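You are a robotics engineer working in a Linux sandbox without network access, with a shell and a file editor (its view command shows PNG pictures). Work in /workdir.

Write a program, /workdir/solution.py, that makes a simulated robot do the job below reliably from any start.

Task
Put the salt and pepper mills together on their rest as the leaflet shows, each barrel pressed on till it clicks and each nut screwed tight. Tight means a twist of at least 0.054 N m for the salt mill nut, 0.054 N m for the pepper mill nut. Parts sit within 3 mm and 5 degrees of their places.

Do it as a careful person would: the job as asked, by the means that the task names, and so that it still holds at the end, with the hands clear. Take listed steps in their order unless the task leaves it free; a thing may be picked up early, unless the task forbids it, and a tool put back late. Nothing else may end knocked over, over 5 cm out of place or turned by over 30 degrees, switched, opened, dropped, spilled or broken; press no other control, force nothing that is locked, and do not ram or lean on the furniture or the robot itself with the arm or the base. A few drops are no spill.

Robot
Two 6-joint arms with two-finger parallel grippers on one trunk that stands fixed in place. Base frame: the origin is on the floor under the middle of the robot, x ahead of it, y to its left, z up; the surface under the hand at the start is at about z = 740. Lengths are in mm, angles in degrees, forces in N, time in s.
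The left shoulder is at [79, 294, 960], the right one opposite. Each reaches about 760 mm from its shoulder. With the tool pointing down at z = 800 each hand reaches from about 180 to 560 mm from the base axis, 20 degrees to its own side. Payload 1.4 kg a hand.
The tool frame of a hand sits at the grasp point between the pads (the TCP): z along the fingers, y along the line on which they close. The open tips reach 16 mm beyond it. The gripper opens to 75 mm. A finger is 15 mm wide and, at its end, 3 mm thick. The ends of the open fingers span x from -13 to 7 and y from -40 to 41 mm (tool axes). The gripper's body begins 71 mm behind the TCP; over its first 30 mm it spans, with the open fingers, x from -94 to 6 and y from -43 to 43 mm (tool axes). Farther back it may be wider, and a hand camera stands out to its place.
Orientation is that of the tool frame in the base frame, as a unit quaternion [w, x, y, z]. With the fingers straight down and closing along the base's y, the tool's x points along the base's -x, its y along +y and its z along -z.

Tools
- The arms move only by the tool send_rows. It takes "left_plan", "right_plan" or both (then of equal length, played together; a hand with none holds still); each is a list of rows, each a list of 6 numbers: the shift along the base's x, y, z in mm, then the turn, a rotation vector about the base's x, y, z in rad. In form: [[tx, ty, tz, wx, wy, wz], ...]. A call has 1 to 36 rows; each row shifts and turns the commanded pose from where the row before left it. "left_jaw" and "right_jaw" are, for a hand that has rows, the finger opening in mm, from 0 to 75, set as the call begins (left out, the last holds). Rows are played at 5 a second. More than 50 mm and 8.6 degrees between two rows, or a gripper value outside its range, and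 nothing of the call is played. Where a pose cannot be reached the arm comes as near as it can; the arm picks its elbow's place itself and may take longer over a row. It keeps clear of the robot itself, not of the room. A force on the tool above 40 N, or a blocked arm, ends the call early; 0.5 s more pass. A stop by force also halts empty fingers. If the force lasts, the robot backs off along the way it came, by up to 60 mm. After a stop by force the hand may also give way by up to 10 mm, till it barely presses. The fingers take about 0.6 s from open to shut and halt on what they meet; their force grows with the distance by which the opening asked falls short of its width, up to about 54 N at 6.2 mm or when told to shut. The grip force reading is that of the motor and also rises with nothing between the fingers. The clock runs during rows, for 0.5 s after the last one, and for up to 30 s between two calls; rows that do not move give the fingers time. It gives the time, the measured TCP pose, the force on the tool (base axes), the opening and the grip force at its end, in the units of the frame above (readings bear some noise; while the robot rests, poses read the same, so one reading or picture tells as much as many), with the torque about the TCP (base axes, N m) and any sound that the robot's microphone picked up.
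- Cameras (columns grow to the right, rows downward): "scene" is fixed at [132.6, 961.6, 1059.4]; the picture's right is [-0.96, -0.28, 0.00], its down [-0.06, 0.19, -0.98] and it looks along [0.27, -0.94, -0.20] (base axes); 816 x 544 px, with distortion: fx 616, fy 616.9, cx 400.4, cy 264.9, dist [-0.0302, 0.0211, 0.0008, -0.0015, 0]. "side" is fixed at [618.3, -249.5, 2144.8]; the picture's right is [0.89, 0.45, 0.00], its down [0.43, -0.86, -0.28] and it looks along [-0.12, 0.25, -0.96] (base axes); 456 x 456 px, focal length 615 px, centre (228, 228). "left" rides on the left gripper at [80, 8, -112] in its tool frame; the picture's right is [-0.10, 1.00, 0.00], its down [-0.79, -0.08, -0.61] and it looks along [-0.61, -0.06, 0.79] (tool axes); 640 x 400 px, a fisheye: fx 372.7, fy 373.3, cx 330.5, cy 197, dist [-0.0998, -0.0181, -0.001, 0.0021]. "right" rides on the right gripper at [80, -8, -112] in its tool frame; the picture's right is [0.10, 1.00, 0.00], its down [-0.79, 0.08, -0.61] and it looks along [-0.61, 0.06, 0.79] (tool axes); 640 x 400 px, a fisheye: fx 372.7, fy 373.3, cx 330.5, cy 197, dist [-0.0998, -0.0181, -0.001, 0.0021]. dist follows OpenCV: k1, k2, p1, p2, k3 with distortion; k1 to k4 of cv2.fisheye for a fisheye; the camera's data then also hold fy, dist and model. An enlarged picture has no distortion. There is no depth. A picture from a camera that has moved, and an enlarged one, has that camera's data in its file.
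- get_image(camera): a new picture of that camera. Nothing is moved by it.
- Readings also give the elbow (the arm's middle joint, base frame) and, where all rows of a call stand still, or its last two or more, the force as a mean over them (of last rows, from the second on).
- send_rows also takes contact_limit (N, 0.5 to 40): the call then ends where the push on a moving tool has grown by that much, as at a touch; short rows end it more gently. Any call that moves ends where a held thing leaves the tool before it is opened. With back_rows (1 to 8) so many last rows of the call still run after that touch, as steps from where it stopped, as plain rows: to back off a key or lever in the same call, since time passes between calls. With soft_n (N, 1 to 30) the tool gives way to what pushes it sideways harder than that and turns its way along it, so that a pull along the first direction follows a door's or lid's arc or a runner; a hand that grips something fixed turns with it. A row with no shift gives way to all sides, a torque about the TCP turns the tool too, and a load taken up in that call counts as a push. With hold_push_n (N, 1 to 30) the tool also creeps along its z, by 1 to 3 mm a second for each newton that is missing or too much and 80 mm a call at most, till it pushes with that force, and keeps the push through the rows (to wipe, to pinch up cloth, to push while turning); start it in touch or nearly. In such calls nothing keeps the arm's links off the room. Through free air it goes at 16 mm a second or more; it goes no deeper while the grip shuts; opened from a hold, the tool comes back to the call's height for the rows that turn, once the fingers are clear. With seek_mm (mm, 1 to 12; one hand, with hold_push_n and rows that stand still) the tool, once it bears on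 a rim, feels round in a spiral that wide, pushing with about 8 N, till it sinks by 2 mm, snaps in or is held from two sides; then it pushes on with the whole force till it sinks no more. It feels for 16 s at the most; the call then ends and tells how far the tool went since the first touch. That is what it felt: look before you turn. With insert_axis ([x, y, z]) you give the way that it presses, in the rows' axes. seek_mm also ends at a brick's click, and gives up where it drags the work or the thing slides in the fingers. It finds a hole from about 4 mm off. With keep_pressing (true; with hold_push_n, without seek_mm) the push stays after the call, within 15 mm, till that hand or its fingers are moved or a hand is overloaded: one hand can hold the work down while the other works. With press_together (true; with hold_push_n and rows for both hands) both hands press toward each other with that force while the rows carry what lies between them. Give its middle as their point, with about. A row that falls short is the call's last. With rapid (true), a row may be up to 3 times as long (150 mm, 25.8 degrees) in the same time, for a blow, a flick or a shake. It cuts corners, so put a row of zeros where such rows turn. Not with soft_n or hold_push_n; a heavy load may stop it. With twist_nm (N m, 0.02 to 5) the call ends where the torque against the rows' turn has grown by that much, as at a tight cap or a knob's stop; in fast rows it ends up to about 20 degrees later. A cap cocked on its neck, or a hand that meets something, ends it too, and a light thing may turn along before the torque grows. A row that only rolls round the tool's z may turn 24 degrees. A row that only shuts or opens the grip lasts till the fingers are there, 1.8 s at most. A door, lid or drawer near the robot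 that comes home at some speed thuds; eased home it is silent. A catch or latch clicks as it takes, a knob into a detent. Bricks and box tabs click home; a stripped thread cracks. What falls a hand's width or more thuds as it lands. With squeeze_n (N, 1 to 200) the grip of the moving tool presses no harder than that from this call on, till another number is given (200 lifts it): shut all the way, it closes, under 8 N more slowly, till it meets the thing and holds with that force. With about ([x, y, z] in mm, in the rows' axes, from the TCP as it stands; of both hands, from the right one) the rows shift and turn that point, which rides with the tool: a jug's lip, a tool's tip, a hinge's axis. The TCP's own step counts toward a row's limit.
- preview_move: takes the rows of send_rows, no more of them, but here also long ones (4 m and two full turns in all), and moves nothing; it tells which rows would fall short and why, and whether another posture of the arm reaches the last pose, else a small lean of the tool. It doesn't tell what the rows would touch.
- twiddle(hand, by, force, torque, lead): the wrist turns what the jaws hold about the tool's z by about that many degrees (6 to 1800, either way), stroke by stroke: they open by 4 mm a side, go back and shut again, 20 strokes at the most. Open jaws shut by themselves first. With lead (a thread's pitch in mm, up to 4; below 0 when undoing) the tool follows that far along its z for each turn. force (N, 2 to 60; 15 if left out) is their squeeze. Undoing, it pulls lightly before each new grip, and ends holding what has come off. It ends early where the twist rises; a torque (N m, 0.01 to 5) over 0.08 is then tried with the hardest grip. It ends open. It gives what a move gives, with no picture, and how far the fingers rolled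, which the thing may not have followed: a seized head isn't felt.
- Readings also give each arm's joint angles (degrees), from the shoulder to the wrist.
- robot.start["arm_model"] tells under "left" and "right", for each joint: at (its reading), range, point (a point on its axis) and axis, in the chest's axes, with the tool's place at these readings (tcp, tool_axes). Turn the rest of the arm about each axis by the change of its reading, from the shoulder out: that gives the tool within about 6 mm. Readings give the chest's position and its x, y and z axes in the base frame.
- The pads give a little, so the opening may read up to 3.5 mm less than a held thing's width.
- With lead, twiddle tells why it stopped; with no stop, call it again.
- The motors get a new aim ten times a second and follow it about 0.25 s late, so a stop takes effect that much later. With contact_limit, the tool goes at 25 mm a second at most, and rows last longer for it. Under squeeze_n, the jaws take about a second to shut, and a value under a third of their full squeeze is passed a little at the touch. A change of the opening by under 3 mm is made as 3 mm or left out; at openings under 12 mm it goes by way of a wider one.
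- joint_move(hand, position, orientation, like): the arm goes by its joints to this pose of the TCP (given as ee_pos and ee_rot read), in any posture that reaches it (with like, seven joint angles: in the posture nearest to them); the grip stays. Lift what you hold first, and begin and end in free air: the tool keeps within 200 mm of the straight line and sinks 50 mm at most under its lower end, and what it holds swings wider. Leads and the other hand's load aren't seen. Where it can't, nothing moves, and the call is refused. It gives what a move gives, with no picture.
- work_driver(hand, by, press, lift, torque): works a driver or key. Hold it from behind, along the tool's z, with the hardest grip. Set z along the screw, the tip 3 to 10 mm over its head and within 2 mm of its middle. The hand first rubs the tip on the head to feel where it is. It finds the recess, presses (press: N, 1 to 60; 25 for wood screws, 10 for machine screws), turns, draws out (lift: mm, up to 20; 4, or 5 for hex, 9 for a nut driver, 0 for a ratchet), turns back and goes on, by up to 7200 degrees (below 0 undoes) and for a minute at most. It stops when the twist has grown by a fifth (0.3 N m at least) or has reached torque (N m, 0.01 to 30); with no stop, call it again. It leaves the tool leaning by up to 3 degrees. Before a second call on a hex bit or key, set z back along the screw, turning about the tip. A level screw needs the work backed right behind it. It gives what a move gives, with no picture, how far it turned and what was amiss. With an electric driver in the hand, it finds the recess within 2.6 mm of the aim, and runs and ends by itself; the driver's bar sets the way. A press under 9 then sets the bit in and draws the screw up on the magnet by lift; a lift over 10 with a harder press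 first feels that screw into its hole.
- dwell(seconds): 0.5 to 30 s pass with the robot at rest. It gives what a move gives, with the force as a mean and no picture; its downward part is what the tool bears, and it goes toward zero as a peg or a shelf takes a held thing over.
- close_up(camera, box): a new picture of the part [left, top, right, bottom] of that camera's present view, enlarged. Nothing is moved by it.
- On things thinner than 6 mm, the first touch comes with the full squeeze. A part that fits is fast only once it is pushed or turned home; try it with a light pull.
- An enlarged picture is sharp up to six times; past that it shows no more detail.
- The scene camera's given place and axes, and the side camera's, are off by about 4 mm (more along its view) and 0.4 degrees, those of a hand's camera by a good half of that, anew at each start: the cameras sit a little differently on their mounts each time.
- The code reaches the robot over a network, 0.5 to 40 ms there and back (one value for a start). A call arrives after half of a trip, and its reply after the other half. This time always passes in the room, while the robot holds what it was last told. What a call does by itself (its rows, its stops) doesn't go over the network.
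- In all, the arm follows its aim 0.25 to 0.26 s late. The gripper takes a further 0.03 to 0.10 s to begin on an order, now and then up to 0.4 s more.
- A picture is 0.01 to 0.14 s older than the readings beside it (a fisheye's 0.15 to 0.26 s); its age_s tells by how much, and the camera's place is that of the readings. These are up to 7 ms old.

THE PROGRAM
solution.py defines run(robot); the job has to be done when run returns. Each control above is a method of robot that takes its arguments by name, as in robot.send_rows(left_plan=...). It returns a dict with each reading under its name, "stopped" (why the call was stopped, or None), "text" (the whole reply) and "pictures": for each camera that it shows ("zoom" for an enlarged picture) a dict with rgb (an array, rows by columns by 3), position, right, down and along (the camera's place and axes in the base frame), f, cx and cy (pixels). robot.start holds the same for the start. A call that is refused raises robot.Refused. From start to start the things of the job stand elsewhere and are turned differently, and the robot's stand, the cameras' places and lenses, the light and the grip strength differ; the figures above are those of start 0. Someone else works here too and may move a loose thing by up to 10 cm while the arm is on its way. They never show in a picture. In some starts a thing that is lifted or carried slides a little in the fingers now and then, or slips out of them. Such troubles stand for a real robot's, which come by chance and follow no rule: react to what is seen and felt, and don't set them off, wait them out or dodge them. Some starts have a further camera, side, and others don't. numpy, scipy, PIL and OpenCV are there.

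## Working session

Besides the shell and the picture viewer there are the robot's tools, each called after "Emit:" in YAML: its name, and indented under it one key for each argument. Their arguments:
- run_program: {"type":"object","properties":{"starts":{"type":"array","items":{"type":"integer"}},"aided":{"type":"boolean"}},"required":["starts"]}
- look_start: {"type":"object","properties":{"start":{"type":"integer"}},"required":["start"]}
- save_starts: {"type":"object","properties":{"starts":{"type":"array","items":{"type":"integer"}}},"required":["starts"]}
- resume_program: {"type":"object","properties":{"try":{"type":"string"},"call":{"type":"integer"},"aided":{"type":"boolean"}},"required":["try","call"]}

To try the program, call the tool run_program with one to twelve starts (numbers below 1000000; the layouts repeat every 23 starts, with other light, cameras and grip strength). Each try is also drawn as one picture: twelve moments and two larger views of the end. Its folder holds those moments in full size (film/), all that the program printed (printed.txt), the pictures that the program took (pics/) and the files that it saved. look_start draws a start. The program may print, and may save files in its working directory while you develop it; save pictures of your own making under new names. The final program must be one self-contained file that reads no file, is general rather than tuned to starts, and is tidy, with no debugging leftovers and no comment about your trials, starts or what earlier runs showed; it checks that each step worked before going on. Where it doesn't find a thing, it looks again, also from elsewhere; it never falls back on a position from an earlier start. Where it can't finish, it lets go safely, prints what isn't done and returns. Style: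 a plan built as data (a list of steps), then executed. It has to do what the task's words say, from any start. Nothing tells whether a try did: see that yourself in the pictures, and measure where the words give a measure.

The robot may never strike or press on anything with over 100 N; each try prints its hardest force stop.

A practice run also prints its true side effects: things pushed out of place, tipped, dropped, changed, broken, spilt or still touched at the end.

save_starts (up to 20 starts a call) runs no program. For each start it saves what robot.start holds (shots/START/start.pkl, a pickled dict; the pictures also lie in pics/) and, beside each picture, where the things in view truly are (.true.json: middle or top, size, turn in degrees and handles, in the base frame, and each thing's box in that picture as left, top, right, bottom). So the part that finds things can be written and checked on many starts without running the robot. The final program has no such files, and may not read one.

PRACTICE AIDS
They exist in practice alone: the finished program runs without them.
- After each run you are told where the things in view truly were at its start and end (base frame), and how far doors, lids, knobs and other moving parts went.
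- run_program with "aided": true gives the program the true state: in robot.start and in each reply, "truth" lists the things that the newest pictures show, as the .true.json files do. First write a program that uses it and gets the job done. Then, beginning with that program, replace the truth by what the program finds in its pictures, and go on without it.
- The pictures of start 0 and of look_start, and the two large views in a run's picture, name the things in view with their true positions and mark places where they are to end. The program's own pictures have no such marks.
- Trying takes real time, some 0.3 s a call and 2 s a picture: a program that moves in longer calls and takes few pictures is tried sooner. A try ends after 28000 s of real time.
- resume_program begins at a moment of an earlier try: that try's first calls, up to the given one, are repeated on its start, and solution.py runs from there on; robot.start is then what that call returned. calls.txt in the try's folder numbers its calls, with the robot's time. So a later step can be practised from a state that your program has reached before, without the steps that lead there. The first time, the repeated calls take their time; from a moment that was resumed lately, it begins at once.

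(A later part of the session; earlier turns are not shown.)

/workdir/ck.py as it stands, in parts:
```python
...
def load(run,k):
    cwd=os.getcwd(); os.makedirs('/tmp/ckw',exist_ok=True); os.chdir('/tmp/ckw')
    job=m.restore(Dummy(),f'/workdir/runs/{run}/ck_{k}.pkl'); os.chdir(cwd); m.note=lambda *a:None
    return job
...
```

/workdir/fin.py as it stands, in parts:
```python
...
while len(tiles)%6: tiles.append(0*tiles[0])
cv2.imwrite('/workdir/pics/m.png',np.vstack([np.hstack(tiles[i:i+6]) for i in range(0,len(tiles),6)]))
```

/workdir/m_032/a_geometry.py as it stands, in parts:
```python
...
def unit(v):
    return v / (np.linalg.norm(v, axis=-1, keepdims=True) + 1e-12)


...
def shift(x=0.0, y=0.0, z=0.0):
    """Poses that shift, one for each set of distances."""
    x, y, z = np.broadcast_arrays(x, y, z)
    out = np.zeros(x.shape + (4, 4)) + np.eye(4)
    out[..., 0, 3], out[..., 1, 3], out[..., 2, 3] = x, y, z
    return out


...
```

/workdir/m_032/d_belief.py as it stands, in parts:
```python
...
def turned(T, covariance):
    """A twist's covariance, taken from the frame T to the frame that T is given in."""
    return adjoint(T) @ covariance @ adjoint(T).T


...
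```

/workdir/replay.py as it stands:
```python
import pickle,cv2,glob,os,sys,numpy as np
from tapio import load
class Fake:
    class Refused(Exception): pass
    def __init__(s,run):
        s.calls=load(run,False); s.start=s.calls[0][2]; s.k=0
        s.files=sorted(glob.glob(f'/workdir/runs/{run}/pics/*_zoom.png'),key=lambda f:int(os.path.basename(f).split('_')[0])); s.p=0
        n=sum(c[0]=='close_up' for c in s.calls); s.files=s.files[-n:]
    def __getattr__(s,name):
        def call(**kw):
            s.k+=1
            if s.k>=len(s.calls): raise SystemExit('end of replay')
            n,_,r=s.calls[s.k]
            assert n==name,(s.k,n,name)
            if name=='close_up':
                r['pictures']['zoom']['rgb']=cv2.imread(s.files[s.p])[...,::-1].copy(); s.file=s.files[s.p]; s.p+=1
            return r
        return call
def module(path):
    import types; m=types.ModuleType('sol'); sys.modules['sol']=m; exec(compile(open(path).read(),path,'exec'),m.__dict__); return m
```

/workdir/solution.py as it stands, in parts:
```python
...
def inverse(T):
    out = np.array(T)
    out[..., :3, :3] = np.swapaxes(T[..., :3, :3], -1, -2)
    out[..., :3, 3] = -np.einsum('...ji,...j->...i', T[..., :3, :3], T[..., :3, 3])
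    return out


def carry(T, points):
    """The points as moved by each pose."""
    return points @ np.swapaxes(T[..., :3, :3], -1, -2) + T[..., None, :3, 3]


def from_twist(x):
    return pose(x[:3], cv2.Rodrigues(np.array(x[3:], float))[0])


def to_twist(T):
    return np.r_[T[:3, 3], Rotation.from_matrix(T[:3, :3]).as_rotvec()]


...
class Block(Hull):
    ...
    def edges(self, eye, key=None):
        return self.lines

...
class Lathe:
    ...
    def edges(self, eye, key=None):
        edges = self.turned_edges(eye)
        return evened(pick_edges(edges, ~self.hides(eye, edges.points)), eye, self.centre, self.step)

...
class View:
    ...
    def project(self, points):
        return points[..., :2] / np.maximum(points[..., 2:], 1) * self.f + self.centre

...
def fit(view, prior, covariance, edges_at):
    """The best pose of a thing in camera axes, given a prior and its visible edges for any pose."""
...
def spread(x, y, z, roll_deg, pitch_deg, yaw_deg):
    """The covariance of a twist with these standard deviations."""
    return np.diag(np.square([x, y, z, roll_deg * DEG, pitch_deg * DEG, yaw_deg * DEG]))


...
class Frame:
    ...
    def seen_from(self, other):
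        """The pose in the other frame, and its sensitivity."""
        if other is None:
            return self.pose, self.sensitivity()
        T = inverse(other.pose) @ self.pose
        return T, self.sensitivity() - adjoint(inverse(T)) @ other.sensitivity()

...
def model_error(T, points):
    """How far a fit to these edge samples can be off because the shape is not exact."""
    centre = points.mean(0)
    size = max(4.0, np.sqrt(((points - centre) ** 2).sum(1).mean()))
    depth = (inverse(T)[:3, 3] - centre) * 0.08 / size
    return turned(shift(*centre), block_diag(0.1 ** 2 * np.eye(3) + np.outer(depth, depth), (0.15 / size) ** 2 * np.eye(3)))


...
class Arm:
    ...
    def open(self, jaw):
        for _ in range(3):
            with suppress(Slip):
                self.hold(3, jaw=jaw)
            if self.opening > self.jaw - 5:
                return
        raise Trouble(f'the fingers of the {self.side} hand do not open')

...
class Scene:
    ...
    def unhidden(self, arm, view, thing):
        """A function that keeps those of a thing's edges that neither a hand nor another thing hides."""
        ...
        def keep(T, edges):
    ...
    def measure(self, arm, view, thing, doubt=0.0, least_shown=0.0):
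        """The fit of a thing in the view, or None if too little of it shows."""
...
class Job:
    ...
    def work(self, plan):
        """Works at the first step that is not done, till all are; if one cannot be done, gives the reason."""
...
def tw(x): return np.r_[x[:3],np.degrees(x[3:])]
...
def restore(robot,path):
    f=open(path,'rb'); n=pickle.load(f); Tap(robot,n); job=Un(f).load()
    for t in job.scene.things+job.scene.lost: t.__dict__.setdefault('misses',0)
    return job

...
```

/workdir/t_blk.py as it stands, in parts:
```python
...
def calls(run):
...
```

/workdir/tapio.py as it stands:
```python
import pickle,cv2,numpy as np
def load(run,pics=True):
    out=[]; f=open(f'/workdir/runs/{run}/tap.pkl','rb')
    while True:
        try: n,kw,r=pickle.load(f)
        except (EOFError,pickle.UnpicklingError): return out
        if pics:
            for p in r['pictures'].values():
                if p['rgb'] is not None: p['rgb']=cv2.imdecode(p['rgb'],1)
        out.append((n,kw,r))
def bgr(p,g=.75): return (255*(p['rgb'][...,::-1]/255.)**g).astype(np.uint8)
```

```bash
cd /workdir; cat > rp.py <<'EOF'
# replay a run from a checkpoint: m,job,robot=setup(run,k[,solution])
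import os,pickle,numpy as np
from replay import *
def setup(run,k,sol=None):
    os.makedirs('/tmp/ckw',exist_ok=True); os.chdir('/tmp/ckw')
    m=module(sol or f'/workdir/runs/{run}/solution.py'); robot=Fake(run); path=f'/workdir/runs/{run}/ck_{k}.pkl'
    n=pickle.load(open(path,'rb')); robot.k=n; robot.p=sum(c[0]=='close_up' for c in robot.calls[:n+1])
    job=m.restore(robot,path); m.checkpoint=lambda *a:None
    return m,job,robot
class Stop(BaseException): pass
EOF
cat > /tmp/t.py <<'EOF'
from rp import *
import cv2
m,job,robot=setup('032_start168',7)
got={}
def note(tag,*a):
    if tag=='observe' and a[2].kind=='shaft' and robot.k==312 and a[0].side=='left':
        got['a']=a; raise Stop
m.note=note
try: job.work(m.PLAN)
except Stop: pass
arm,view,thing,F,moved=got['a']; sc=job.scene
T,H=thing.seen_from(arm.camera); keep=sc.unhidden(arm,view,thing)
C=H@sc.belief.covariance@H.T+m.model_error(T,keep(T,thing.edges(T)).points)
print('sd',m.tw(np.sqrt(np.diag(C))),'doubt',m.tw(np.sqrt(np.diag(thing.doubt))))
print('local',thing.local.round(2))
ims=[]
def show(F,txt):
    im=view.rgb[...,::-1].copy()
    for u in view.project(m.carry(F.pose,F.points)): cv2.circle(im,(int(u[0]),int(u[1])),1,(0,0,255),-1)
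    cv2.putText(im,f'{txt} {F.support:.2f} s{F.surprise:.0f}',(5,630),0,.8,(0,255,255),2); ims.append(im)
    print(txt,round(F.support,2),round(F.surprise),m.tw(m.to_twist(m.inverse(T)@F.pose)))
for k in (0,1,4):
    show(sc.measure(arm,view,thing,k*thing.doubt),f'doubt{k}')
best=None; rng=np.random.default_rng(0); cov=C+4*thing.doubt+m.spread(2,2,2,2,2,0); v,w=np.linalg.eigh(cov); root=w*np.sqrt(np.maximum(v,1e-12))
for i in range(60):
    T0=T@m.from_twist(root@rng.normal(size=6)*.6); F=m.fit(view,T0,C+.1*thing.doubt+m.spread(1,1,1,1,1,0),lambda T:keep(T,thing.edges(T)))
    if F and (best is None or F.support>best.support): best=F
show(best,'brute')
cv2.imwrite('/workdir/pics/m.png',np.vstack([np.hstack(ims[:2]),np.hstack(ims[2:])]))
EOF
OMP_NUM_THREADS=1 python3 - < /tmp/t.py
```

```text
sd [1.1 0.8 0.8 0.9 0.6 0.6] doubt [ 2.9  6.1 14.2  4.6  2.2  1. ]
local [[-0.4  0.9 -0.3 26.9]
 [ 0.9  0.4 -0.  -0.1]
 [ 0.1 -0.3 -1.  71.3]
 [ 0.   0.   0.   1. ]]
doubt0 0.06 1 [-0.2  0.4  0.4  0.   0.   0. ]
doubt1 0.26 14 [  0.7  -2.9 -10.1   4.5   2.6  -0.4]
doubt4 0.42 6 [ -1.5   1.  -21.    8.    4.5  -1.8]
brute 0.74 24 [ 2.2 -0.  -3.6  8.3  3.9 -1.1]
```

View /workdir/pics/m.png

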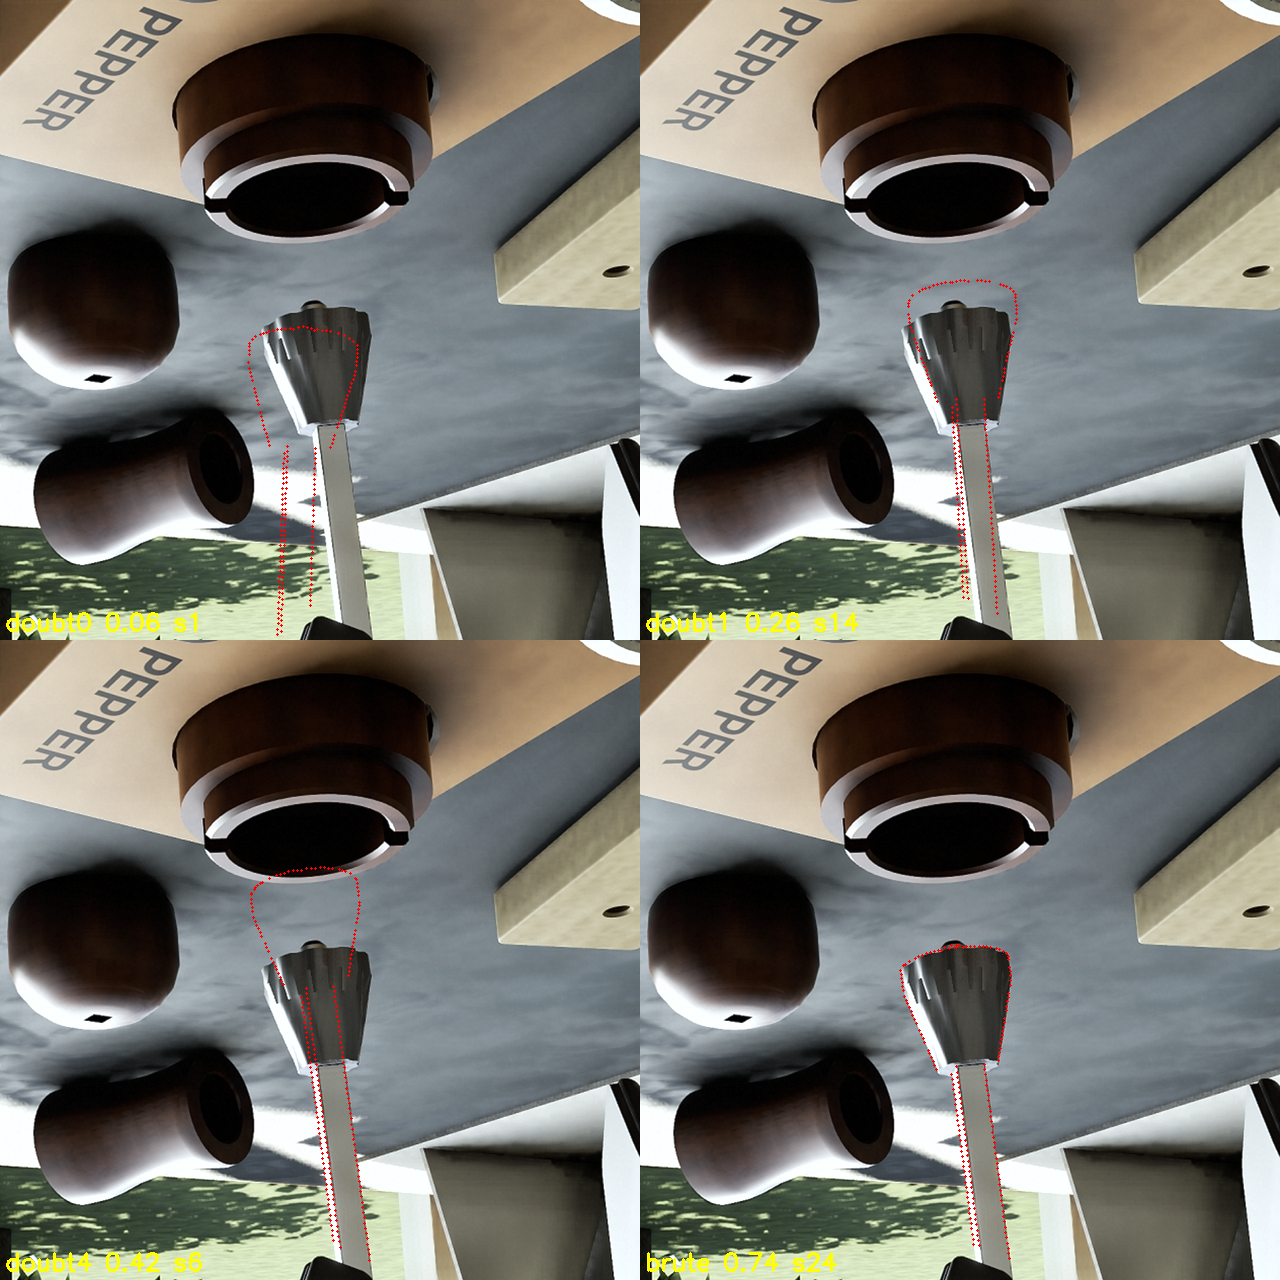

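```bash
cd /workdir; cat > /tmp/t.py <<'EOF'
from rp import *
import cv2
m,job,robot=setup('032_start168',7)
got={}
def note(tag,*a):
    if tag=='place': got['l0']=job.arms[0].held.local.copy()
    if tag=='observe' and a[2].kind=='shaft' and robot.k==312 and a[0].side=='left':
        got['a']=a; raise Stop
m.note=note
try: job.work(m.PLAN)
except Stop: pass
arm,view,thing,F,moved=got['a']; sc=job.scene
T,H=thing.seen_from(arm.camera)
true=thing.local@m.from_twist(np.r_[2.2,0,-3.6,np.radians([8.3,3.9,-1.1])])
for name,L in (('at grip',got['l0']),('own cam',thing.local),('true',true)):
    ax=L[:3,2]; p=m.carry(L,np.array([[0,0,71.],[0,0,0]]))
    print(name,'axis',ax.round(3),'pitch',round(np.degrees(np.arctan2(ax[0],-ax[2])),1),'z71 at',p[0].round(1),'bottom',p[1].round(1))
EOF
OMP_NUM_THREADS=1 python3 - < /tmp/t.py; for d in runs/03[012]_start*; do awk -v s=${d##*runs/} '/\] grip /{h=$3} /met |TROUBLE|PLAN/{h=""} h&&$4=="see"&&$5==h&&/MOVED/{print s, $0}' $d/log.txt; done | cut -c1-120
```

```text
at grip axis [-0.4 -0.  -0.9] pitch -24.0 z71 at [-1.3 -0.1  8. ] bottom [27.6  0.  72.8]
own cam axis [-0.3 -0.  -1. ] pitch -17.1 z71 at [ 6.  -0.8  3.4] bottom [26.9 -0.1 71.3]
true axis [-0.4 -0.  -0.9] pitch -26.3 z71 at [-4.3  1.9 11.3] bottom [27.2  2.  75. ]
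030_start115 [223] v95 r see shaft 0.79 s4 n167 d[ 3.2 -2.3  3.2 -0.9 -0.9] MOVED
030_start115 [337] v137 r see shaft 0.63 s2 n229 d[-0.5  5.1 -0.6  0.3 -1.8] MOVED
030_start115 [342] v141 l see shaft 0.50 s1 n175 d[-2.6  5.3  7.5  3.2  1.5] MOVED
030_start115 [466] v170 l see ring 0.66 s0 n108 d[ 0.2 -0.5 -1.1  0.5  0. ] MOVED
030_start115 [474] v176 r see ring 0.81 s2 n84 d[ 2.6 -0.7  3.1 -0.1 -1.2] MOVED
030_start115 [551] v191 l see ring 0.76 s1 n97 d[ 0.5 -2.1  0.3 -0.5 -0.4] MOVED
030_start117 [362] v169 l see shaft 0.65 s3 n140 d[-0.4 -1.5  2.5  1.1 -2. ] MOVED
030_start117 [408] v195 l see ring 0.80 s0 n103 d[ 0.   0.1  0.2 -0.4 -0.8] MOVED
030_start117 [527] v225 r see sleeve 0.64 s3 n68 d[ 3.7  1.4  1.7 -0.8  2.7] MOVED
030_start118 [208] v91 l see shaft 0.69 s5 n182 d[-0.8  2.4  0.2 -1.5  3.1] MOVED
030_start118 [260] v116 l see shaft 0.70 s6 n177 d[ 0.2 -0.8  1.4  2.7 -3.6] MOVED
030_start118 [578] v208 r see barrel 0.97 s2 n135 d[ 0.3 -2.2  0.5 -0.1 -0.1] MOVED
030_start118 [689] v233 r see collar 0.20 s15 n191 d[-2.4 -0.8 -2.4 -3.3 16.9] MOVED
030_start118 [690] v234 r see collar 0.23 s3 n185 d[ 2.9  0.1 -3.8 -2.6 15.2] MOVED
030_start118 [699] v236 r see collar 0.32 s7 n144 d[ 1.3  2.3 16.5 -7.1  7. ] MOVED
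030_start118 [924] v303 r see head 0.80 s2 n93 d[0.4 1.1 0.4 1.5 0.2] MOVED
030_start119 [266] v113 r see shaft 0.59 s9 n182 d[-0.2 -0.1  1.9  2.  -4.8] MOVED
030_start119 [266] v114 l see shaft 0.73 s15 n189 d[ 2.5 -0.7 -3.4 -1.6  2.2] MOVED
030_start119 [363] v151 r see ring 0.78 s1 n84 d[-1.5 -1.1  1.   0.2  0.2] MOVED
030_start119 [409] v166 r see sleeve 0.93 s0 n33 d[-1.5  0.1 -0.7  0.7  0. ] MOVED
030_start119 [768] v272 r see collar 0.19 s8 n140 d[-0.8  1.3 17.4 -2.2 17.3] MOVED
030_start119 [771] v274 r see collar 0.71 s24 n210 d[ 0.5  3.8  0.7 -2.5 -1. ] MOVED
030_start119 [905] v310 l see head 0.62 s1 n104 d[-0.4  1.1  1.2 -1.6 -0.6] MOVED
030_start120 [187] v85 r see shaft 0.74 s6 n160 d[-3.8 -0.   2.2 -0.5  1.9] MOVED
030_start120 [191] v88 l see shaft 0.66 s3 n158 d[ 2.   2.3  0.7  3.7 -4.1] MOVED
030_start120 [254] v113 l see shaft 0.75 s5 n176 d[ 0.5  0.2  1.3  1.9 -4.1] MOVED
030_start123 [187] v78 r see shaft 0.77 s8 n175 d[-5.4 -2.5  2.  -2.3  3.3] MOVED
030_start123 [191] v81 l see shaft 0.64 s20 n176 d[ 0.   6.1  1.3  5.3 -5.1] MOVED
030_start123 [247] v98 r see shaft 0.76 s7 n189 d[-4.6 -4.1 -2.9 -0.6  0. ] MOVED
030_start123 [251] v102 l see shaft 0.71 s11 n181 d[-2.9 -0.5  3.7  3.2 -2.9] MOVED
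030_start123 [306] v119 l see ring 0.77 s0 n109 d[ 0.7 -0.3 -0.6 -0.4 -1. ] MOVED
030_start124 [276] v115 l see shaft 0.71 s10 n174 d[-0.6  0.5  1.9 -2.9 -4.4] MOVED
030_start124 [276] v116 r see shaft 0.61 s10 n174 d[ 0.4  1.8 -2.2  3.9  5.1] MOVED
030_start128 [300] v128 l see shaft 0.61 s10 n176 d[-1.6 -0.7  1.7  0.8 -2.2] MOVED
030_start128 [303] v134 l see shaft 0.68 s8 n178 d[-0.9  1.2  1.7  1.1  0.4] MOVED
030_start133 [456] v180 r see barrel 0.97 s3 n135 d[-1.9 -3.6  0.5  0.4 -0.2] MOVED
030_start133 [741] v260 l see head 0.75 s1 n107 d[-0.6  0.3  0.   1.6  3.2] MOVED
030_start133 [745] v262 r see head 0.80 s2 n96 d[-0.9 -2.6 -1.1 -2.7 -2.5] MOVED
030_start134 [233] v99 r see shaft 0.67 s11 n180 d[-0.5 -0.2  1.9 -1.8 -4. ] MOVED
030_start134 [678] v213 l see collar 0.75 s3 n199 d[ 2.7 -3.5  0.7 -1.3 -0.3] MOVED
030_start137 [186] v78 r see shaft 0.68 s4 n169 d[-2.5 -2.   2.8  1.  -0.7] MOVED
030_start137 [247] v99 l see shaft 0.73 s12 n159 d[-2.   1.   3.1  3.8 -2.4] MOVED
030_start137 [430] v169 l see sleeve 0.88 s1 n121 d[ 1.  -1.2  2.3 -0.6 -0.2] MOVED
030_start137 [483] v185 l see barrel 0.73 s0 n275 d[ 0.  -1.1 -0.3 -0.  -0.2] MOVED
031_start139 [167] v77 l see shaft 0.73 s3 n182 d[-0.9 -0.8 -1.5 -2.2  2.1] MOVED
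031_start139 [170] v81 r see shaft 0.69 s8 n175 d[13.3 11.6 -3.8  6.5 -7.8] MOVED
031_start139 [170] v82 l see shaft 0.76 s8 n148 d[-14.9  -9.2   4.6  -6.    8.4] MOVED
031_start139 [464] v168 l see barrel 0.57 s3 n397 d[ 7.   9.2  0.7 -0.   0. ] MOVED
031_start139 [805] v259 l see head 0.62 s2 n102 d[-2.1  0.5  0.9  1.6  4.9] MOVED
031_start139 [810] v260 l see head 0.67 s0 n99 d[ 0.4 -0.  -0.7  0.4  1.4] MOVED
031_start144 [178] v82 r see shaft 0.66 s7 n154 d[-0.8 -2.   1.3 -4.2  1.9] MOVED
031_start144 [264] v117 l see ring 0.64 s0 n110 d[ 0.3 -0.3 -0.8 -0.4 -0.5] MOVED
031_start144 [710] v244 l see head 0.67 s1 n107 d[-1.1  0.1 -0.2  0.4  3.5] MOVED
031_start144 [1118] v396 r see nut 0.58 s5 n97 d[-0.5 -1.5 -4.1  1.7  0.1] MOVED
031_start148 [234] v98 l see shaft 0.69 s2 n174 d[ 0.8 -0.2 -2.9  2.1 -1.4] MOVED
031_start148 [412] v158 l see ring 0.76 s3 n104 d[-0.5 -1.1 -3.1  2.6 -0.8] MOVED
031_start148 [977] v311 l see nut 0.52 s2 n46 d[ 0.2 -2.2 -0.8 -6.7  3.4] MOVED
031_start149 [182] v90 l see shaft 0.68 s7 n168 d[-2.1  2.1  2.   2.4 -1.3] MOVED
031_start149 [225] v108 l see shaft 0.67 s6 n170 d[-3.  -2.   3.5  0.6 -1.9] MOVED
031_start149 [417] v174 l see sleeve 0.94 s7 n54 d[ 3.3 -5.9 -4.7  0.5 -0. ] MOVED
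031_start149 [771] v264 l see head 0.71 s0 n108 d[ 0.8 -0.6 -0.2 -1.2 -1.9] MOVED
031_start149 [810] v273 l see nut 0.67 s3 n129 d[ 2.1 -3.6  1.6 -0.5 -0.1] MOVED
031_start149 [817] v279 r see nut 0.63 s0 n32 d[ 0.8  0.7  0.1  0.  -0. ] MOVED
031_start150 [183] v79 r see shaft 0.62 s4 n169 d[-4.3 -1.4  2.8 -0.2 -0.2] MOVED
031_start150 [238] v97 l see shaft 0.69 s3 n166 d[-1.  -0.2  1.7  0.5  0.7] MOVED
031_start150 [561] v188 r see barrel 0.81 s2 n141 d[-1.2  0.5  0.5  1.   0.2] MOVED
031_start150 [567] v192 l see barrel 0.84 s2 n130 d[-0.3  1.2  1.1 -0.8  0.2] MOVED
031_start150 [625] v203 r see barrel 0.53 s2 n476 d[-0.7 -1.1 -2.2  0.2 -0.3] MOVED
031_start150 [658] v212 l see barrel 0.86 s2 n139 d[ 1.4 -0.8  0.3 -0.5 -1. ] MOVED
031_start152 [171] v79 l see shaft 0.64 s2 n170 d[ 1.   1.   0.4  1.4 -1.9] MOVED
031_start152 [213] v94 r see shaft 0.74 s7 n170 d[ 2.3  0.2 -4.8 -0.2  1.3] MOVED
031_start152 [217] v97 l see shaft 0.65 s3 n170 d[-1.7 -2.2  4.4  0.5 -0.7] MOVED
031_start152 [270] v120 r see ring 0.80 s5 n87 d[ 1.2 -3.3  2.   0.1  0.4] MOVED
031_start152 [514] v188 r see barrel 0.75 s1 n236 d[ 0.2  0.6 -1.2 -0.2  1.4] MOVED
031_start152 [605] v214 r see collar 0.56 s1 n155 d[ 0.8  0.5 -1.2 -0.   0.3] MOVED
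031_start153 [224] v103 r see shaft 0.63 s8 n168 d[ 5.6  4.5 -1.   3.4 -4.5] MOVED
031_start153 [224] v104 l see shaft 0.72 s6 n163 d[-5.1 -2.7  3.8 -0.1  1.7] MOVED
031_start154 [244] v103 l see shaft 0.85 s5 n179 d[-1.5 -0.7  2.2  0.4 -2.5] MOVED
031_start155 [152] v78 l see foot 0.60 s2 n649 d[-0.4 -0.2 -2.9 -1.2  1.7] MOVED
031_start155 [204] v89 l see shaft 0.72 s4 n166 d[-2.2  1.7  2.   1.8 -0.9] MOVED
031_start158 [246] v103 l see shaft 0.68 s4 n180 d[-0.  -0.3 -3.1 -2.5 -2.2] MOVED
031_start158 [246] v104 r see shaft 0.72 s4 n183 d[0.6 2.  0.2 3.1 1.9] MOVED
031_start158 [284] v113 l see ring 0.61 s6 n157 d[ 1.  -0.3 -5.5 -1.3 -5. ] MOVED
031_start158 [286] v114 l see ring 0.81 s0 n160 d[-0.4  0.9  0.5  1.7  0.8] MOVED
031_start158 [588] v189 r see barrel 0.76 s1 n267 d[ 2.3 -1.4 -1.3 -0.2 -0.2] MOVED
032_start159 [239] v106 l see shaft 0.76 s12 n256 d[  5.8   2.2 -36.1   3.3  -6.4] MOVED
032_start159 [334] v147 r see ring 0.76 s0 n88 d[-0.2 -0.3 -0.1 -0.7  0.4] MOVED
032_start159 [549] v210 r see barrel 0.65 s1 n279 d[-0.7  1.4 -0.1  0.1  0.4] MOVED
032_start159 [785] v273 r see head 0.65 s0 n118 d[-0.6 -0.3 -0.  -0.8  1.8] MOVED
032_start159 [840] v291 l see nut 0.47 s2 n98 d[-1.8 -0.4 -2.1 -2.1  0.9] MOVED
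032_start159 [843] v295 r see nut 0.52 s2 n139 d[-0.   2.3  1.6 -0.1  0.2] MOVED
032_start161 [192] v90 l see shaft 0.67 s19 n194 d[-0.3 -2.  -0.6 -4.4  4.7] MOVED
032_start161 [248] v112 r see shaft 0.75 s21 n189 d[ 0.9  2.4 -6.   0.   0.6] MOVED
032_start161 [252] v115 r see shaft 0.57 s3 n193 d[ 5.3  5.4 -0.8  3.1 -3.9] MOVED
032_start161 [252] v116 l see shaft 0.72 s41 n168 d[-10.2 -16.5   8.1  -2.6   0.8] MOVED
032_start163 [179] v80 r see shaft 0.73 s6 n130 d[-1.5 -2.   1.2 -4.9  3.8] MOVED
032_start163 [179] v81 l see shaft 0.72 s9 n177 d[-0.3  4.1  0.2  6.1 -3. ] MOVED
032_start163 [182] v85 r see shaft 0.76 s6 n161 d[-1.4 -2.   0.6 -5.1  3.8] MOVED
032_start163 [182] v86 l see shaft 0.69 s7 n175 d[ 1.5  3.2 -0.2  5.5 -3.6] MOVED
032_start163 [221] v99 l see shaft 0.75 s6 n147 d[-1.  -1.5  2.1  1.9 -2.6] MOVED
032_start168 [265] v123 r see shaft 0.72 s9 n184 d[-0.9 -1.   2.   2.9 -3.2] MOVED
032_start168 [312] v146 r see shaft 0.59 s15 n197 d[-0.   0.   1.9  3.9 -5.9] MOVED
032_start168 [312] v147 l see shaft 0.26 s14 n188 d[ 3.7  1.6 -9.7 -3.   4.3] MOVED
032_start168 [315] v153 l see shaft 0.22 s14 n209 d[  2.7   1.2 -17.4  -2.7   4.3] MOVED
032_start168 [484] v214 r see ring 0.62 s6 n148 d[ 3.7 -0.8 -4.3 -1.6 -7.8] MOVED
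032_start168 [490] v215 r see ring 0.60 s1 n135 d[-2.   0.4 -1.2  1.4  4.8] MOVED
032_start168 [564] v244 l see ring 0.89 s1 n126 d[ 0.4  0.2 -2.7  0.4 -1.3] MOVED
032_start168 [968] v355 r see head 0.65 s2 n113 d[ 1.4  1.1 -0.8  2.1 -1.3] MOVED
032_start168 [968] v356 l see head 0.81 s5 n89 d[-1.8 -1.6  1.1 -3.7  2.2] MOVED
032_start169 [238] v108 l see shaft 0.70 s1 n141 d[-1.3 -0.1  1.9 -0.1  0.3] MOVED
032_start169 [779] v264 l see head 0.72 s0 n106 d[0.8 0.  0.  0.4 1.1] MOVED
032_start169 [824] v283 r see head 0.77 s2 n86 d[-0.6 -0.5  1.2  1.9  1. ] MOVED
032_start170 [200] v94 r see shaft 0.80 s4 n133 d[-1.4 -1.9  0.5 -4.5  3.6] MOVED
032_start170 [200] v95 l see shaft 0.77 s9 n168 d[ 0.5  3.7 -0.8  3.5 -3.3] MOVED
032_start170 [351] v131 r see shaft 0.65 s4 n144 d[-0.5  0.3  0.2 -2.1 -0.9] MOVED
032_start170 [872] v290 l see head 0.64 s0 n109 d[-0.9  0.2  0.2  0.1  0.8] MOVED
032_start174 [194] v90 r see shaft 0.57 s2 n149 d[-3.6 -2.6  4.1 -2.   2.9] MOVED
032_start174 [242] v116 l see shaft 0.61 s3 n169 d[-2.8  1.5  2.9  1.  -0.3] MOVED
032_start174 [1227] v398 l see nut 0.64 s0 n63 d[-0.4 -0.9  1.7 -1.4  0.8] MOVED
032_start179 [230] v104 r see shaft 0.78 s11 n158 d[ 1.3  1.3 -0.6 -0.6  0.3] MOVED
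032_start179 [234] v106 r see shaft 0.70 s5 n162 d[-0.5 -0.4 -0.6 -3.3  3.7] MOVED
032_start179 [234] v107 l see shaft 0.65 s19 n169 d[-1.  -2.3  4.5  4.  -5. ] MOVED
032_start179 [468] v178 r see barrel 0.93 s5 n140 d[-2.8 -2.3 -0.3  0.7 -0.3] MOVED
032_start179 [471] v182 l see barrel 0.67 s2 n267 d[ 1.7  3.   0.1 -0.3  0.3] MOVED
032_start179 [629] v222 l see collar 0.68 s1 n150 d[ 0.6 -0.3  2.1 -0.6 -0.2] MOVED
032_start179 [725] v246 l see head 0.84 s1 n116 d[-0.6  0.3  0.4  1.5  3.7] MOVED
032_start179 [729] v248 r see head 0.83 s2 n99 d[-0.4 -2.6 -0.5 -3.  -3.2] MOVED
032_start180 [181] v87 r see shaft 0.72 s4 n181 d[-0.4 -1.2  1.   0.3  3.8] MOVED
032_start180 [261] v113 r see shaft 0.66 s5 n153 d[ 1.1 -2.9 -1.   0.   2.1] MOVED
032_start183 [261] v99 r see shaft 0.86 s4 n138 d[ 0.7 -2.7 -0.7 -0.6 -0.1] MOVED
032_start183 [316] v123 r see shaft 0.72 s24 n181 d[ 9.8 10.2 -9.1  1.7 -1.5] MOVED
032_start183 [316] v124 l see shaft 0.70 s25 n179 d[-10.9  -5.8   9.1  -0.4   1.7] MOVED
032_start183 [642] v220 r see barrel 0.94 s2 n142 d[ 0.7 -1.5 -0.2  0.5  0. ] MOVED
```

```bash
cd /workdir; cat > /tmp/t.py <<'EOF'
from rp import *
import cv2
ims=[]
for run,k,call,side in (('032_start168',7,312,'right'),('032_start163',6,179,'right'),('032_start170',6,200,'right')):
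    m,job,robot=setup(run,k)
    got={}
    def note(tag,*a):
        if tag=='observe' and a[2].kind=='shaft' and robot.k==call and a[0].side==side:
            got['a']=a; raise Stop
    m.note=note
    try: job.work(m.PLAN)
    except Stop: pass
    arm,view,thing,F,moved=got['a']; sc=job.scene
    T,H=thing.seen_from(arm.camera)
    for kk in (0,1):
        F=sc.measure(arm,view,thing,kk*thing.doubt); S=3
        px=view.project(m.carry(F.pose,F.points)); c=int(px[:,0].mean()); x0=max(0,c-80)
        im=cv2.resize(view.rgb[100:640,x0:x0+160,::-1],None,fx=2,fy=2,interpolation=cv2.INTER_CUBIC)
        for u,b in zip(px,F.backing): cv2.circle(im,(int((u[0]-x0+.5)*2),int((u[1]-100+.5)*2)),1,(0,255,0) if b>.5 else (0,0,255),-1)
        cv2.putText(im,f'{F.support:.2f} s{F.surprise:.0f}',(5,30),0,.8,(0,255,255),2); ims.append(im[:,20:-40])
        print(run,kk,round(F.support,2),round(F.surprise),m.tw(m.to_twist(m.inverse(T)@F.pose)),'key',thing.key/m.DEG,thing.key_felt,'eye',m.inverse(T)[:3,3])
cv2.imwrite('/workdir/pics/m.png',np.hstack(ims))
EOF
OMP_NUM_THREADS=1 python3 - < /tmp/t.py; grep -n "def model_error" -A16 m/*.py
```

```text
032_start168 0 0.52 2 [-0.   0.2  0.4  0.  -0.4  0.3] key 24.0 True eye [-55.8 109.8 149.3]
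032_start168 1 0.59 15 [ 0.   0.   1.9 -6.3 -3.3  0.6] key 24.0 True eye [-55.8 109.8 149.3]
032_start163 0 0.63 3 [0.1 0.  0.1 0.6 0.  0. ] key 5.0 True eye [-18.5 139.2 123.7]
032_start163 1 0.73 6 [-0.3  2.5  1.1  6.2  0.8 -0.2] key 5.0 True eye [-18.5 139.2 123.7]
032_start170 0 0.72 2 [-0.   0.6  0.1  1.   0.  -0.1] key 89.0 True eye [ -2.8 145.  100.2]
032_start170 1 0.8 4 [-0.1  2.4  0.4  5.7  0.1 -0.1] key 89.0 True eye [ -2.8 145.  100.2]
m/d_belief.py:177:def model_error(T, points):
m/d_belief.py-178-    """How far a fit to these edge samples can be off because the shape is not exact."""
m/d_belief.py-179-    centre = points.mean(0)
m/d_belief.py-180-    size = max(4.0, np.sqrt(((points - centre) ** 2).sum(1).mean()))
m/d_belief.py-181-    depth = (inverse(T)[:3, 3] - centre) * 0.08 / size
m/d_belief.py-182-    return turned(shift(*centre), block_diag(0.1 ** 2 * np.eye(3) + np.outer(depth, depth), (0.15 / size) ** 2 * np.eye(3)))
```

View /workdir/pics/m.png

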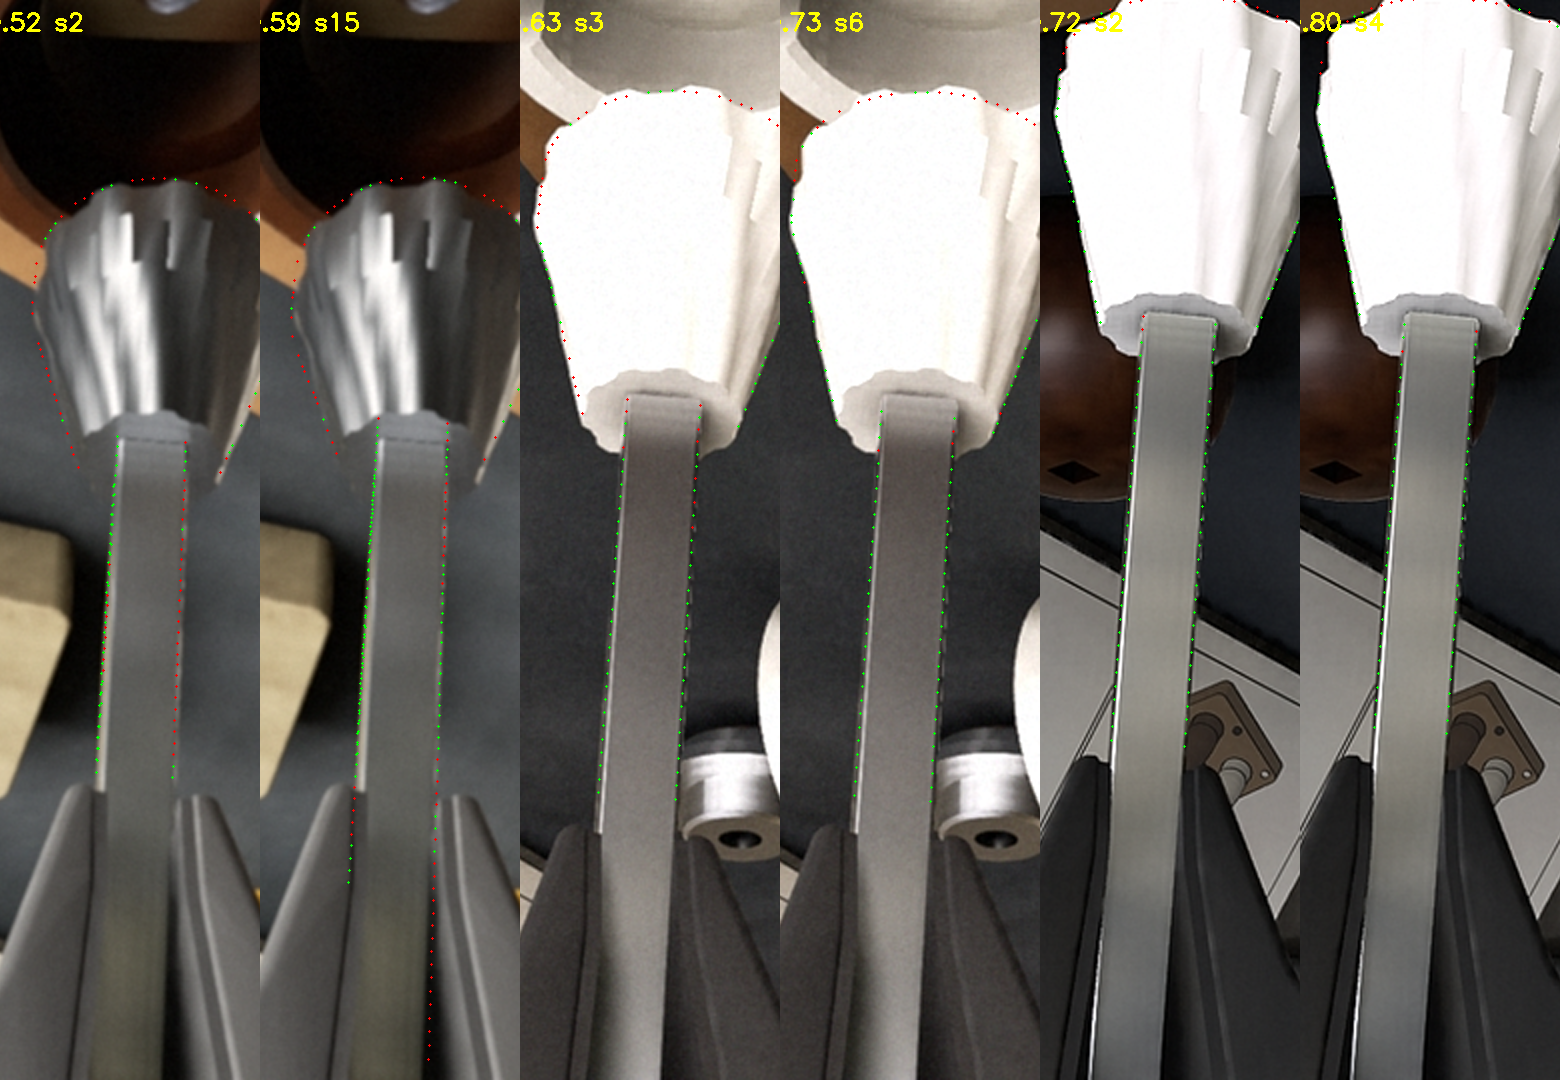

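```bash
cd /workdir; cat > t_blind.py <<'EOF'
import sys
from rp import *
def trial(run,k,DEPTH,NOD):
    m,job,robot=setup(run,k); flag=[False]; base=m.model_error
    def me(T,points):
        E=base(T,points)
        if flag[0] and DEPTH:
            c=points.mean(0); sight=m.inverse(T)[:3,3]-c; nod=NOD*m.DEG*m.unit(np.cross(m.UP,sight)); d=sight*DEPTH
            E=E+m.turned(m.shift(*c),m.block_diag(np.outer(d,d),np.outer(nod,nod)))
        return E
    m.model_error=me
    for name in ('measure','observe'):
        def wrap(f):
            def g(self,arm,view,thing,*a,**kw):
                flag[0]=thing.kind=='shaft'; return f(self,arm,view,thing,*a,**kw)
            return g
        setattr(m.Scene,name,wrap(getattr(m.Scene,name)))
    out=[]; st={}
    def note(tag,*a):
        if tag=='observe' and a[2].kind=='shaft' and isinstance(a[2].parent,m.Hand):
            out.append(f"{'o' if a[0].held else 'W'}{a[3].support:.2f}{'M' if a[4] else ''}")
        if tag=='line_up':
            L=a[2].local; out.append(f"[{np.degrees(np.arctan2(L[0,2],-L[2,2])):.1f} {L[0,3]:.1f},{L[1,3]:.1f},{L[2,3]:.1f}]")
        if tag=='place': L=[x.held for x in job.arms if x.held][0].local; out.append(f"[{np.degrees(np.arctan2(L[0,2],-L[2,2])):.1f} {L[0,3]:.1f},{L[1,3]:.1f},{L[2,3]:.1f}]")
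        if tag in('lower','TROUBLE'): raise Stop
    m.note=note
    try: job.work(m.PLAN)
    except (Stop,AssertionError,SystemExit): pass
    return ' '.join(out)
for spec in sys.argv[1:]:
    run,k=spec.split(':')
    print(spec,'\n   old',trial(run,int(k),0,0),'\n   new',trial(run,int(k),0.02,4),flush=True)
EOF
echo 032_start168:7 032_start168:6 032_start163:6 032_start170:6 032_start161:7 032_start161:6 032_start183:7 032_start179:7 032_start169:7 032_start159:7 031_start139:5 031_start153:6 031_start158:6 030_start124:6 030_start123:5 030_start119:6 | OMP_NUM_THREADS=1 timeout 570 xargs -P2 -n8 python3 t_blind.py 2>&1
```

```text
032_start169:7 
   old o0.72 [-36.2 41.3,0.5,66.7] o0.65 W0.70M o0.69 [-36.2 41.4,0.2,64.3] o0.69 W0.71 [-36.2 41.4,0.2,64.2] 
   new 
032_start168:7 
   old o0.72M [-38.0 47.3,-0.2,56.4] o0.53 W0.75 [-38.8 47.3,-0.1,56.5] o0.53 W0.74 [-38.9 47.4,-0.1,56.4] 
   new 
032_start159:7 
   old o0.66 [-42.5 48.6,0.1,62.3] o0.36 W0.76M o0.55 [-35.4 68.2,0.4,93.3] o0.58 W0.81 [-35.5 68.5,0.3,93.3] 
   new o0.65 [-41.3 48.4,0.0,62.3] o0.42 W0.75M o0.57 [-35.6 69.0,0.0,93.4] o0.56 W0.81 [-35.6 69.0,0.1,93.4]
032_start168:6 
   old o0.68 [-37.3 43.5,0.4,64.5] o0.60 W0.67 [-37.4 43.6,0.4,64.0] o0.59 W0.73 [-37.4 43.7,0.4,63.8] 
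   new 
031_start139:5 
   old o0.73 [-50.9 55.1,0.4,54.1] o0.62 W0.73M o0.68 [-53.6 55.8,0.0,53.8] o0.69M W0.76M o0.72 [-54.0 55.7,-0.0,53.6] 
   new 
032_start163:6 
   old o0.64 [-36.3 40.2,0.5,66.7] o0.73M W0.72M o0.72 [-36.5 40.1,0.6,65.9] o0.76M W0.69M o0.63 [-36.8 40.1,0.6,66.1] 
   new o0.68 [-35.5 38.5,0.5,67.4] o0.75 W0.72 [-36.3 39.7,0.4,65.2] o0.71 W0.72 [-36.3 39.8,0.4,65.0]
031_start153:6 
   old o0.69 [-46.8 49.0,0.7,56.2] o0.63M W0.72M o0.61 [-43.1 47.9,0.4,55.5] o0.68 W0.75 [-43.2 48.0,0.4,55.5] o0.65 W0.73 [-43.1 48.0,0.4,55.4] 
   new 
032_start170:6 
   old o0.79 [-45.2 49.3,-0.0,57.5] o0.80M W0.77M o0.75 [-46.5 49.4,-0.2,57.8] o0.77 W0.69 [-46.6 49.4,-0.1,57.7] o0.73 W0.73 [-46.7 49.4,-0.1,57.6] 
   new 
031_start158:6 
   old o0.65 [-41.4 45.5,0.2,62.0] o0.68M W0.72M o0.61 [-41.5 47.6,0.2,64.1] 
   new 
032_start161:7 
   old o0.75M [-37.4 44.6,1.9,70.0] o0.57M W0.72M o0.59 [-33.7 46.6,0.3,57.8] o0.56 W0.79 [-33.0 46.3,0.4,58.0] o0.56 W0.80 [-32.6 46.2,0.5,58.1] 
   new 
030_start124:6 
   old o0.77 [-29.2 33.4,0.3,69.1] o0.71M W0.61M o0.63 [-30.0 34.1,0.4,68.1] o0.67 W0.73 [-29.8 34.0,0.3,67.9] o0.58 W0.76 [-29.7 33.9,0.4,67.9] 
   new 
032_start161:6 
   old o0.56 [-23.5 25.4,-0.3,72.6] o0.51 W0.67M o0.54 [-29.8 26.5,-0.5,72.6] o0.65 W0.70 [-29.9 26.5,-0.4,72.7] o0.63 W0.69 [-29.9 26.6,-0.4,72.7] 
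   new 
030_start123:5 
   old o0.77M [-45.8 50.5,0.0,56.8] o0.71 W0.64M o0.62 [-39.7 49.1,0.1,58.6] o0.66 W0.69 [-39.7 49.1,0.1,58.7] 
   new 
030_start119:6 
   old o0.72 [-24.3 26.7,0.7,70.8] o0.58 W0.62 [-24.3 26.8,0.5,70.3] o0.55 W0.64 [-24.2 26.8,0.5,70.2] 
   new 
032_start183:7 
   old o0.59 [-35.5 42.4,0.1,68.6] o0.72M W0.70M o0.74 [-35.3 42.5,0.1,69.9] o0.61 W0.71 [-35.2 42.4,0.1,69.9] o0.55 W0.70 [-35.2 42.4,0.1,69.9] 
   new o0.57 [-35.9 43.7,-0.1,68.4] o0.70 W0.71 [-35.2 42.7,0.1,69.3] o0.64 W0.72 [-35.1 42.6,0.1,69.2] o0.58 W0.68 [-35.2 42.5,0.1,69.1]
032_start179:7 
   old o0.78M [-30.8 35.1,0.6,71.8] o0.70M W0.65M o0.62 [-29.8 36.1,-0.2,66.9] o0.70 W0.65 [-29.8 36.0,-0.2,66.9] 
   new 
```

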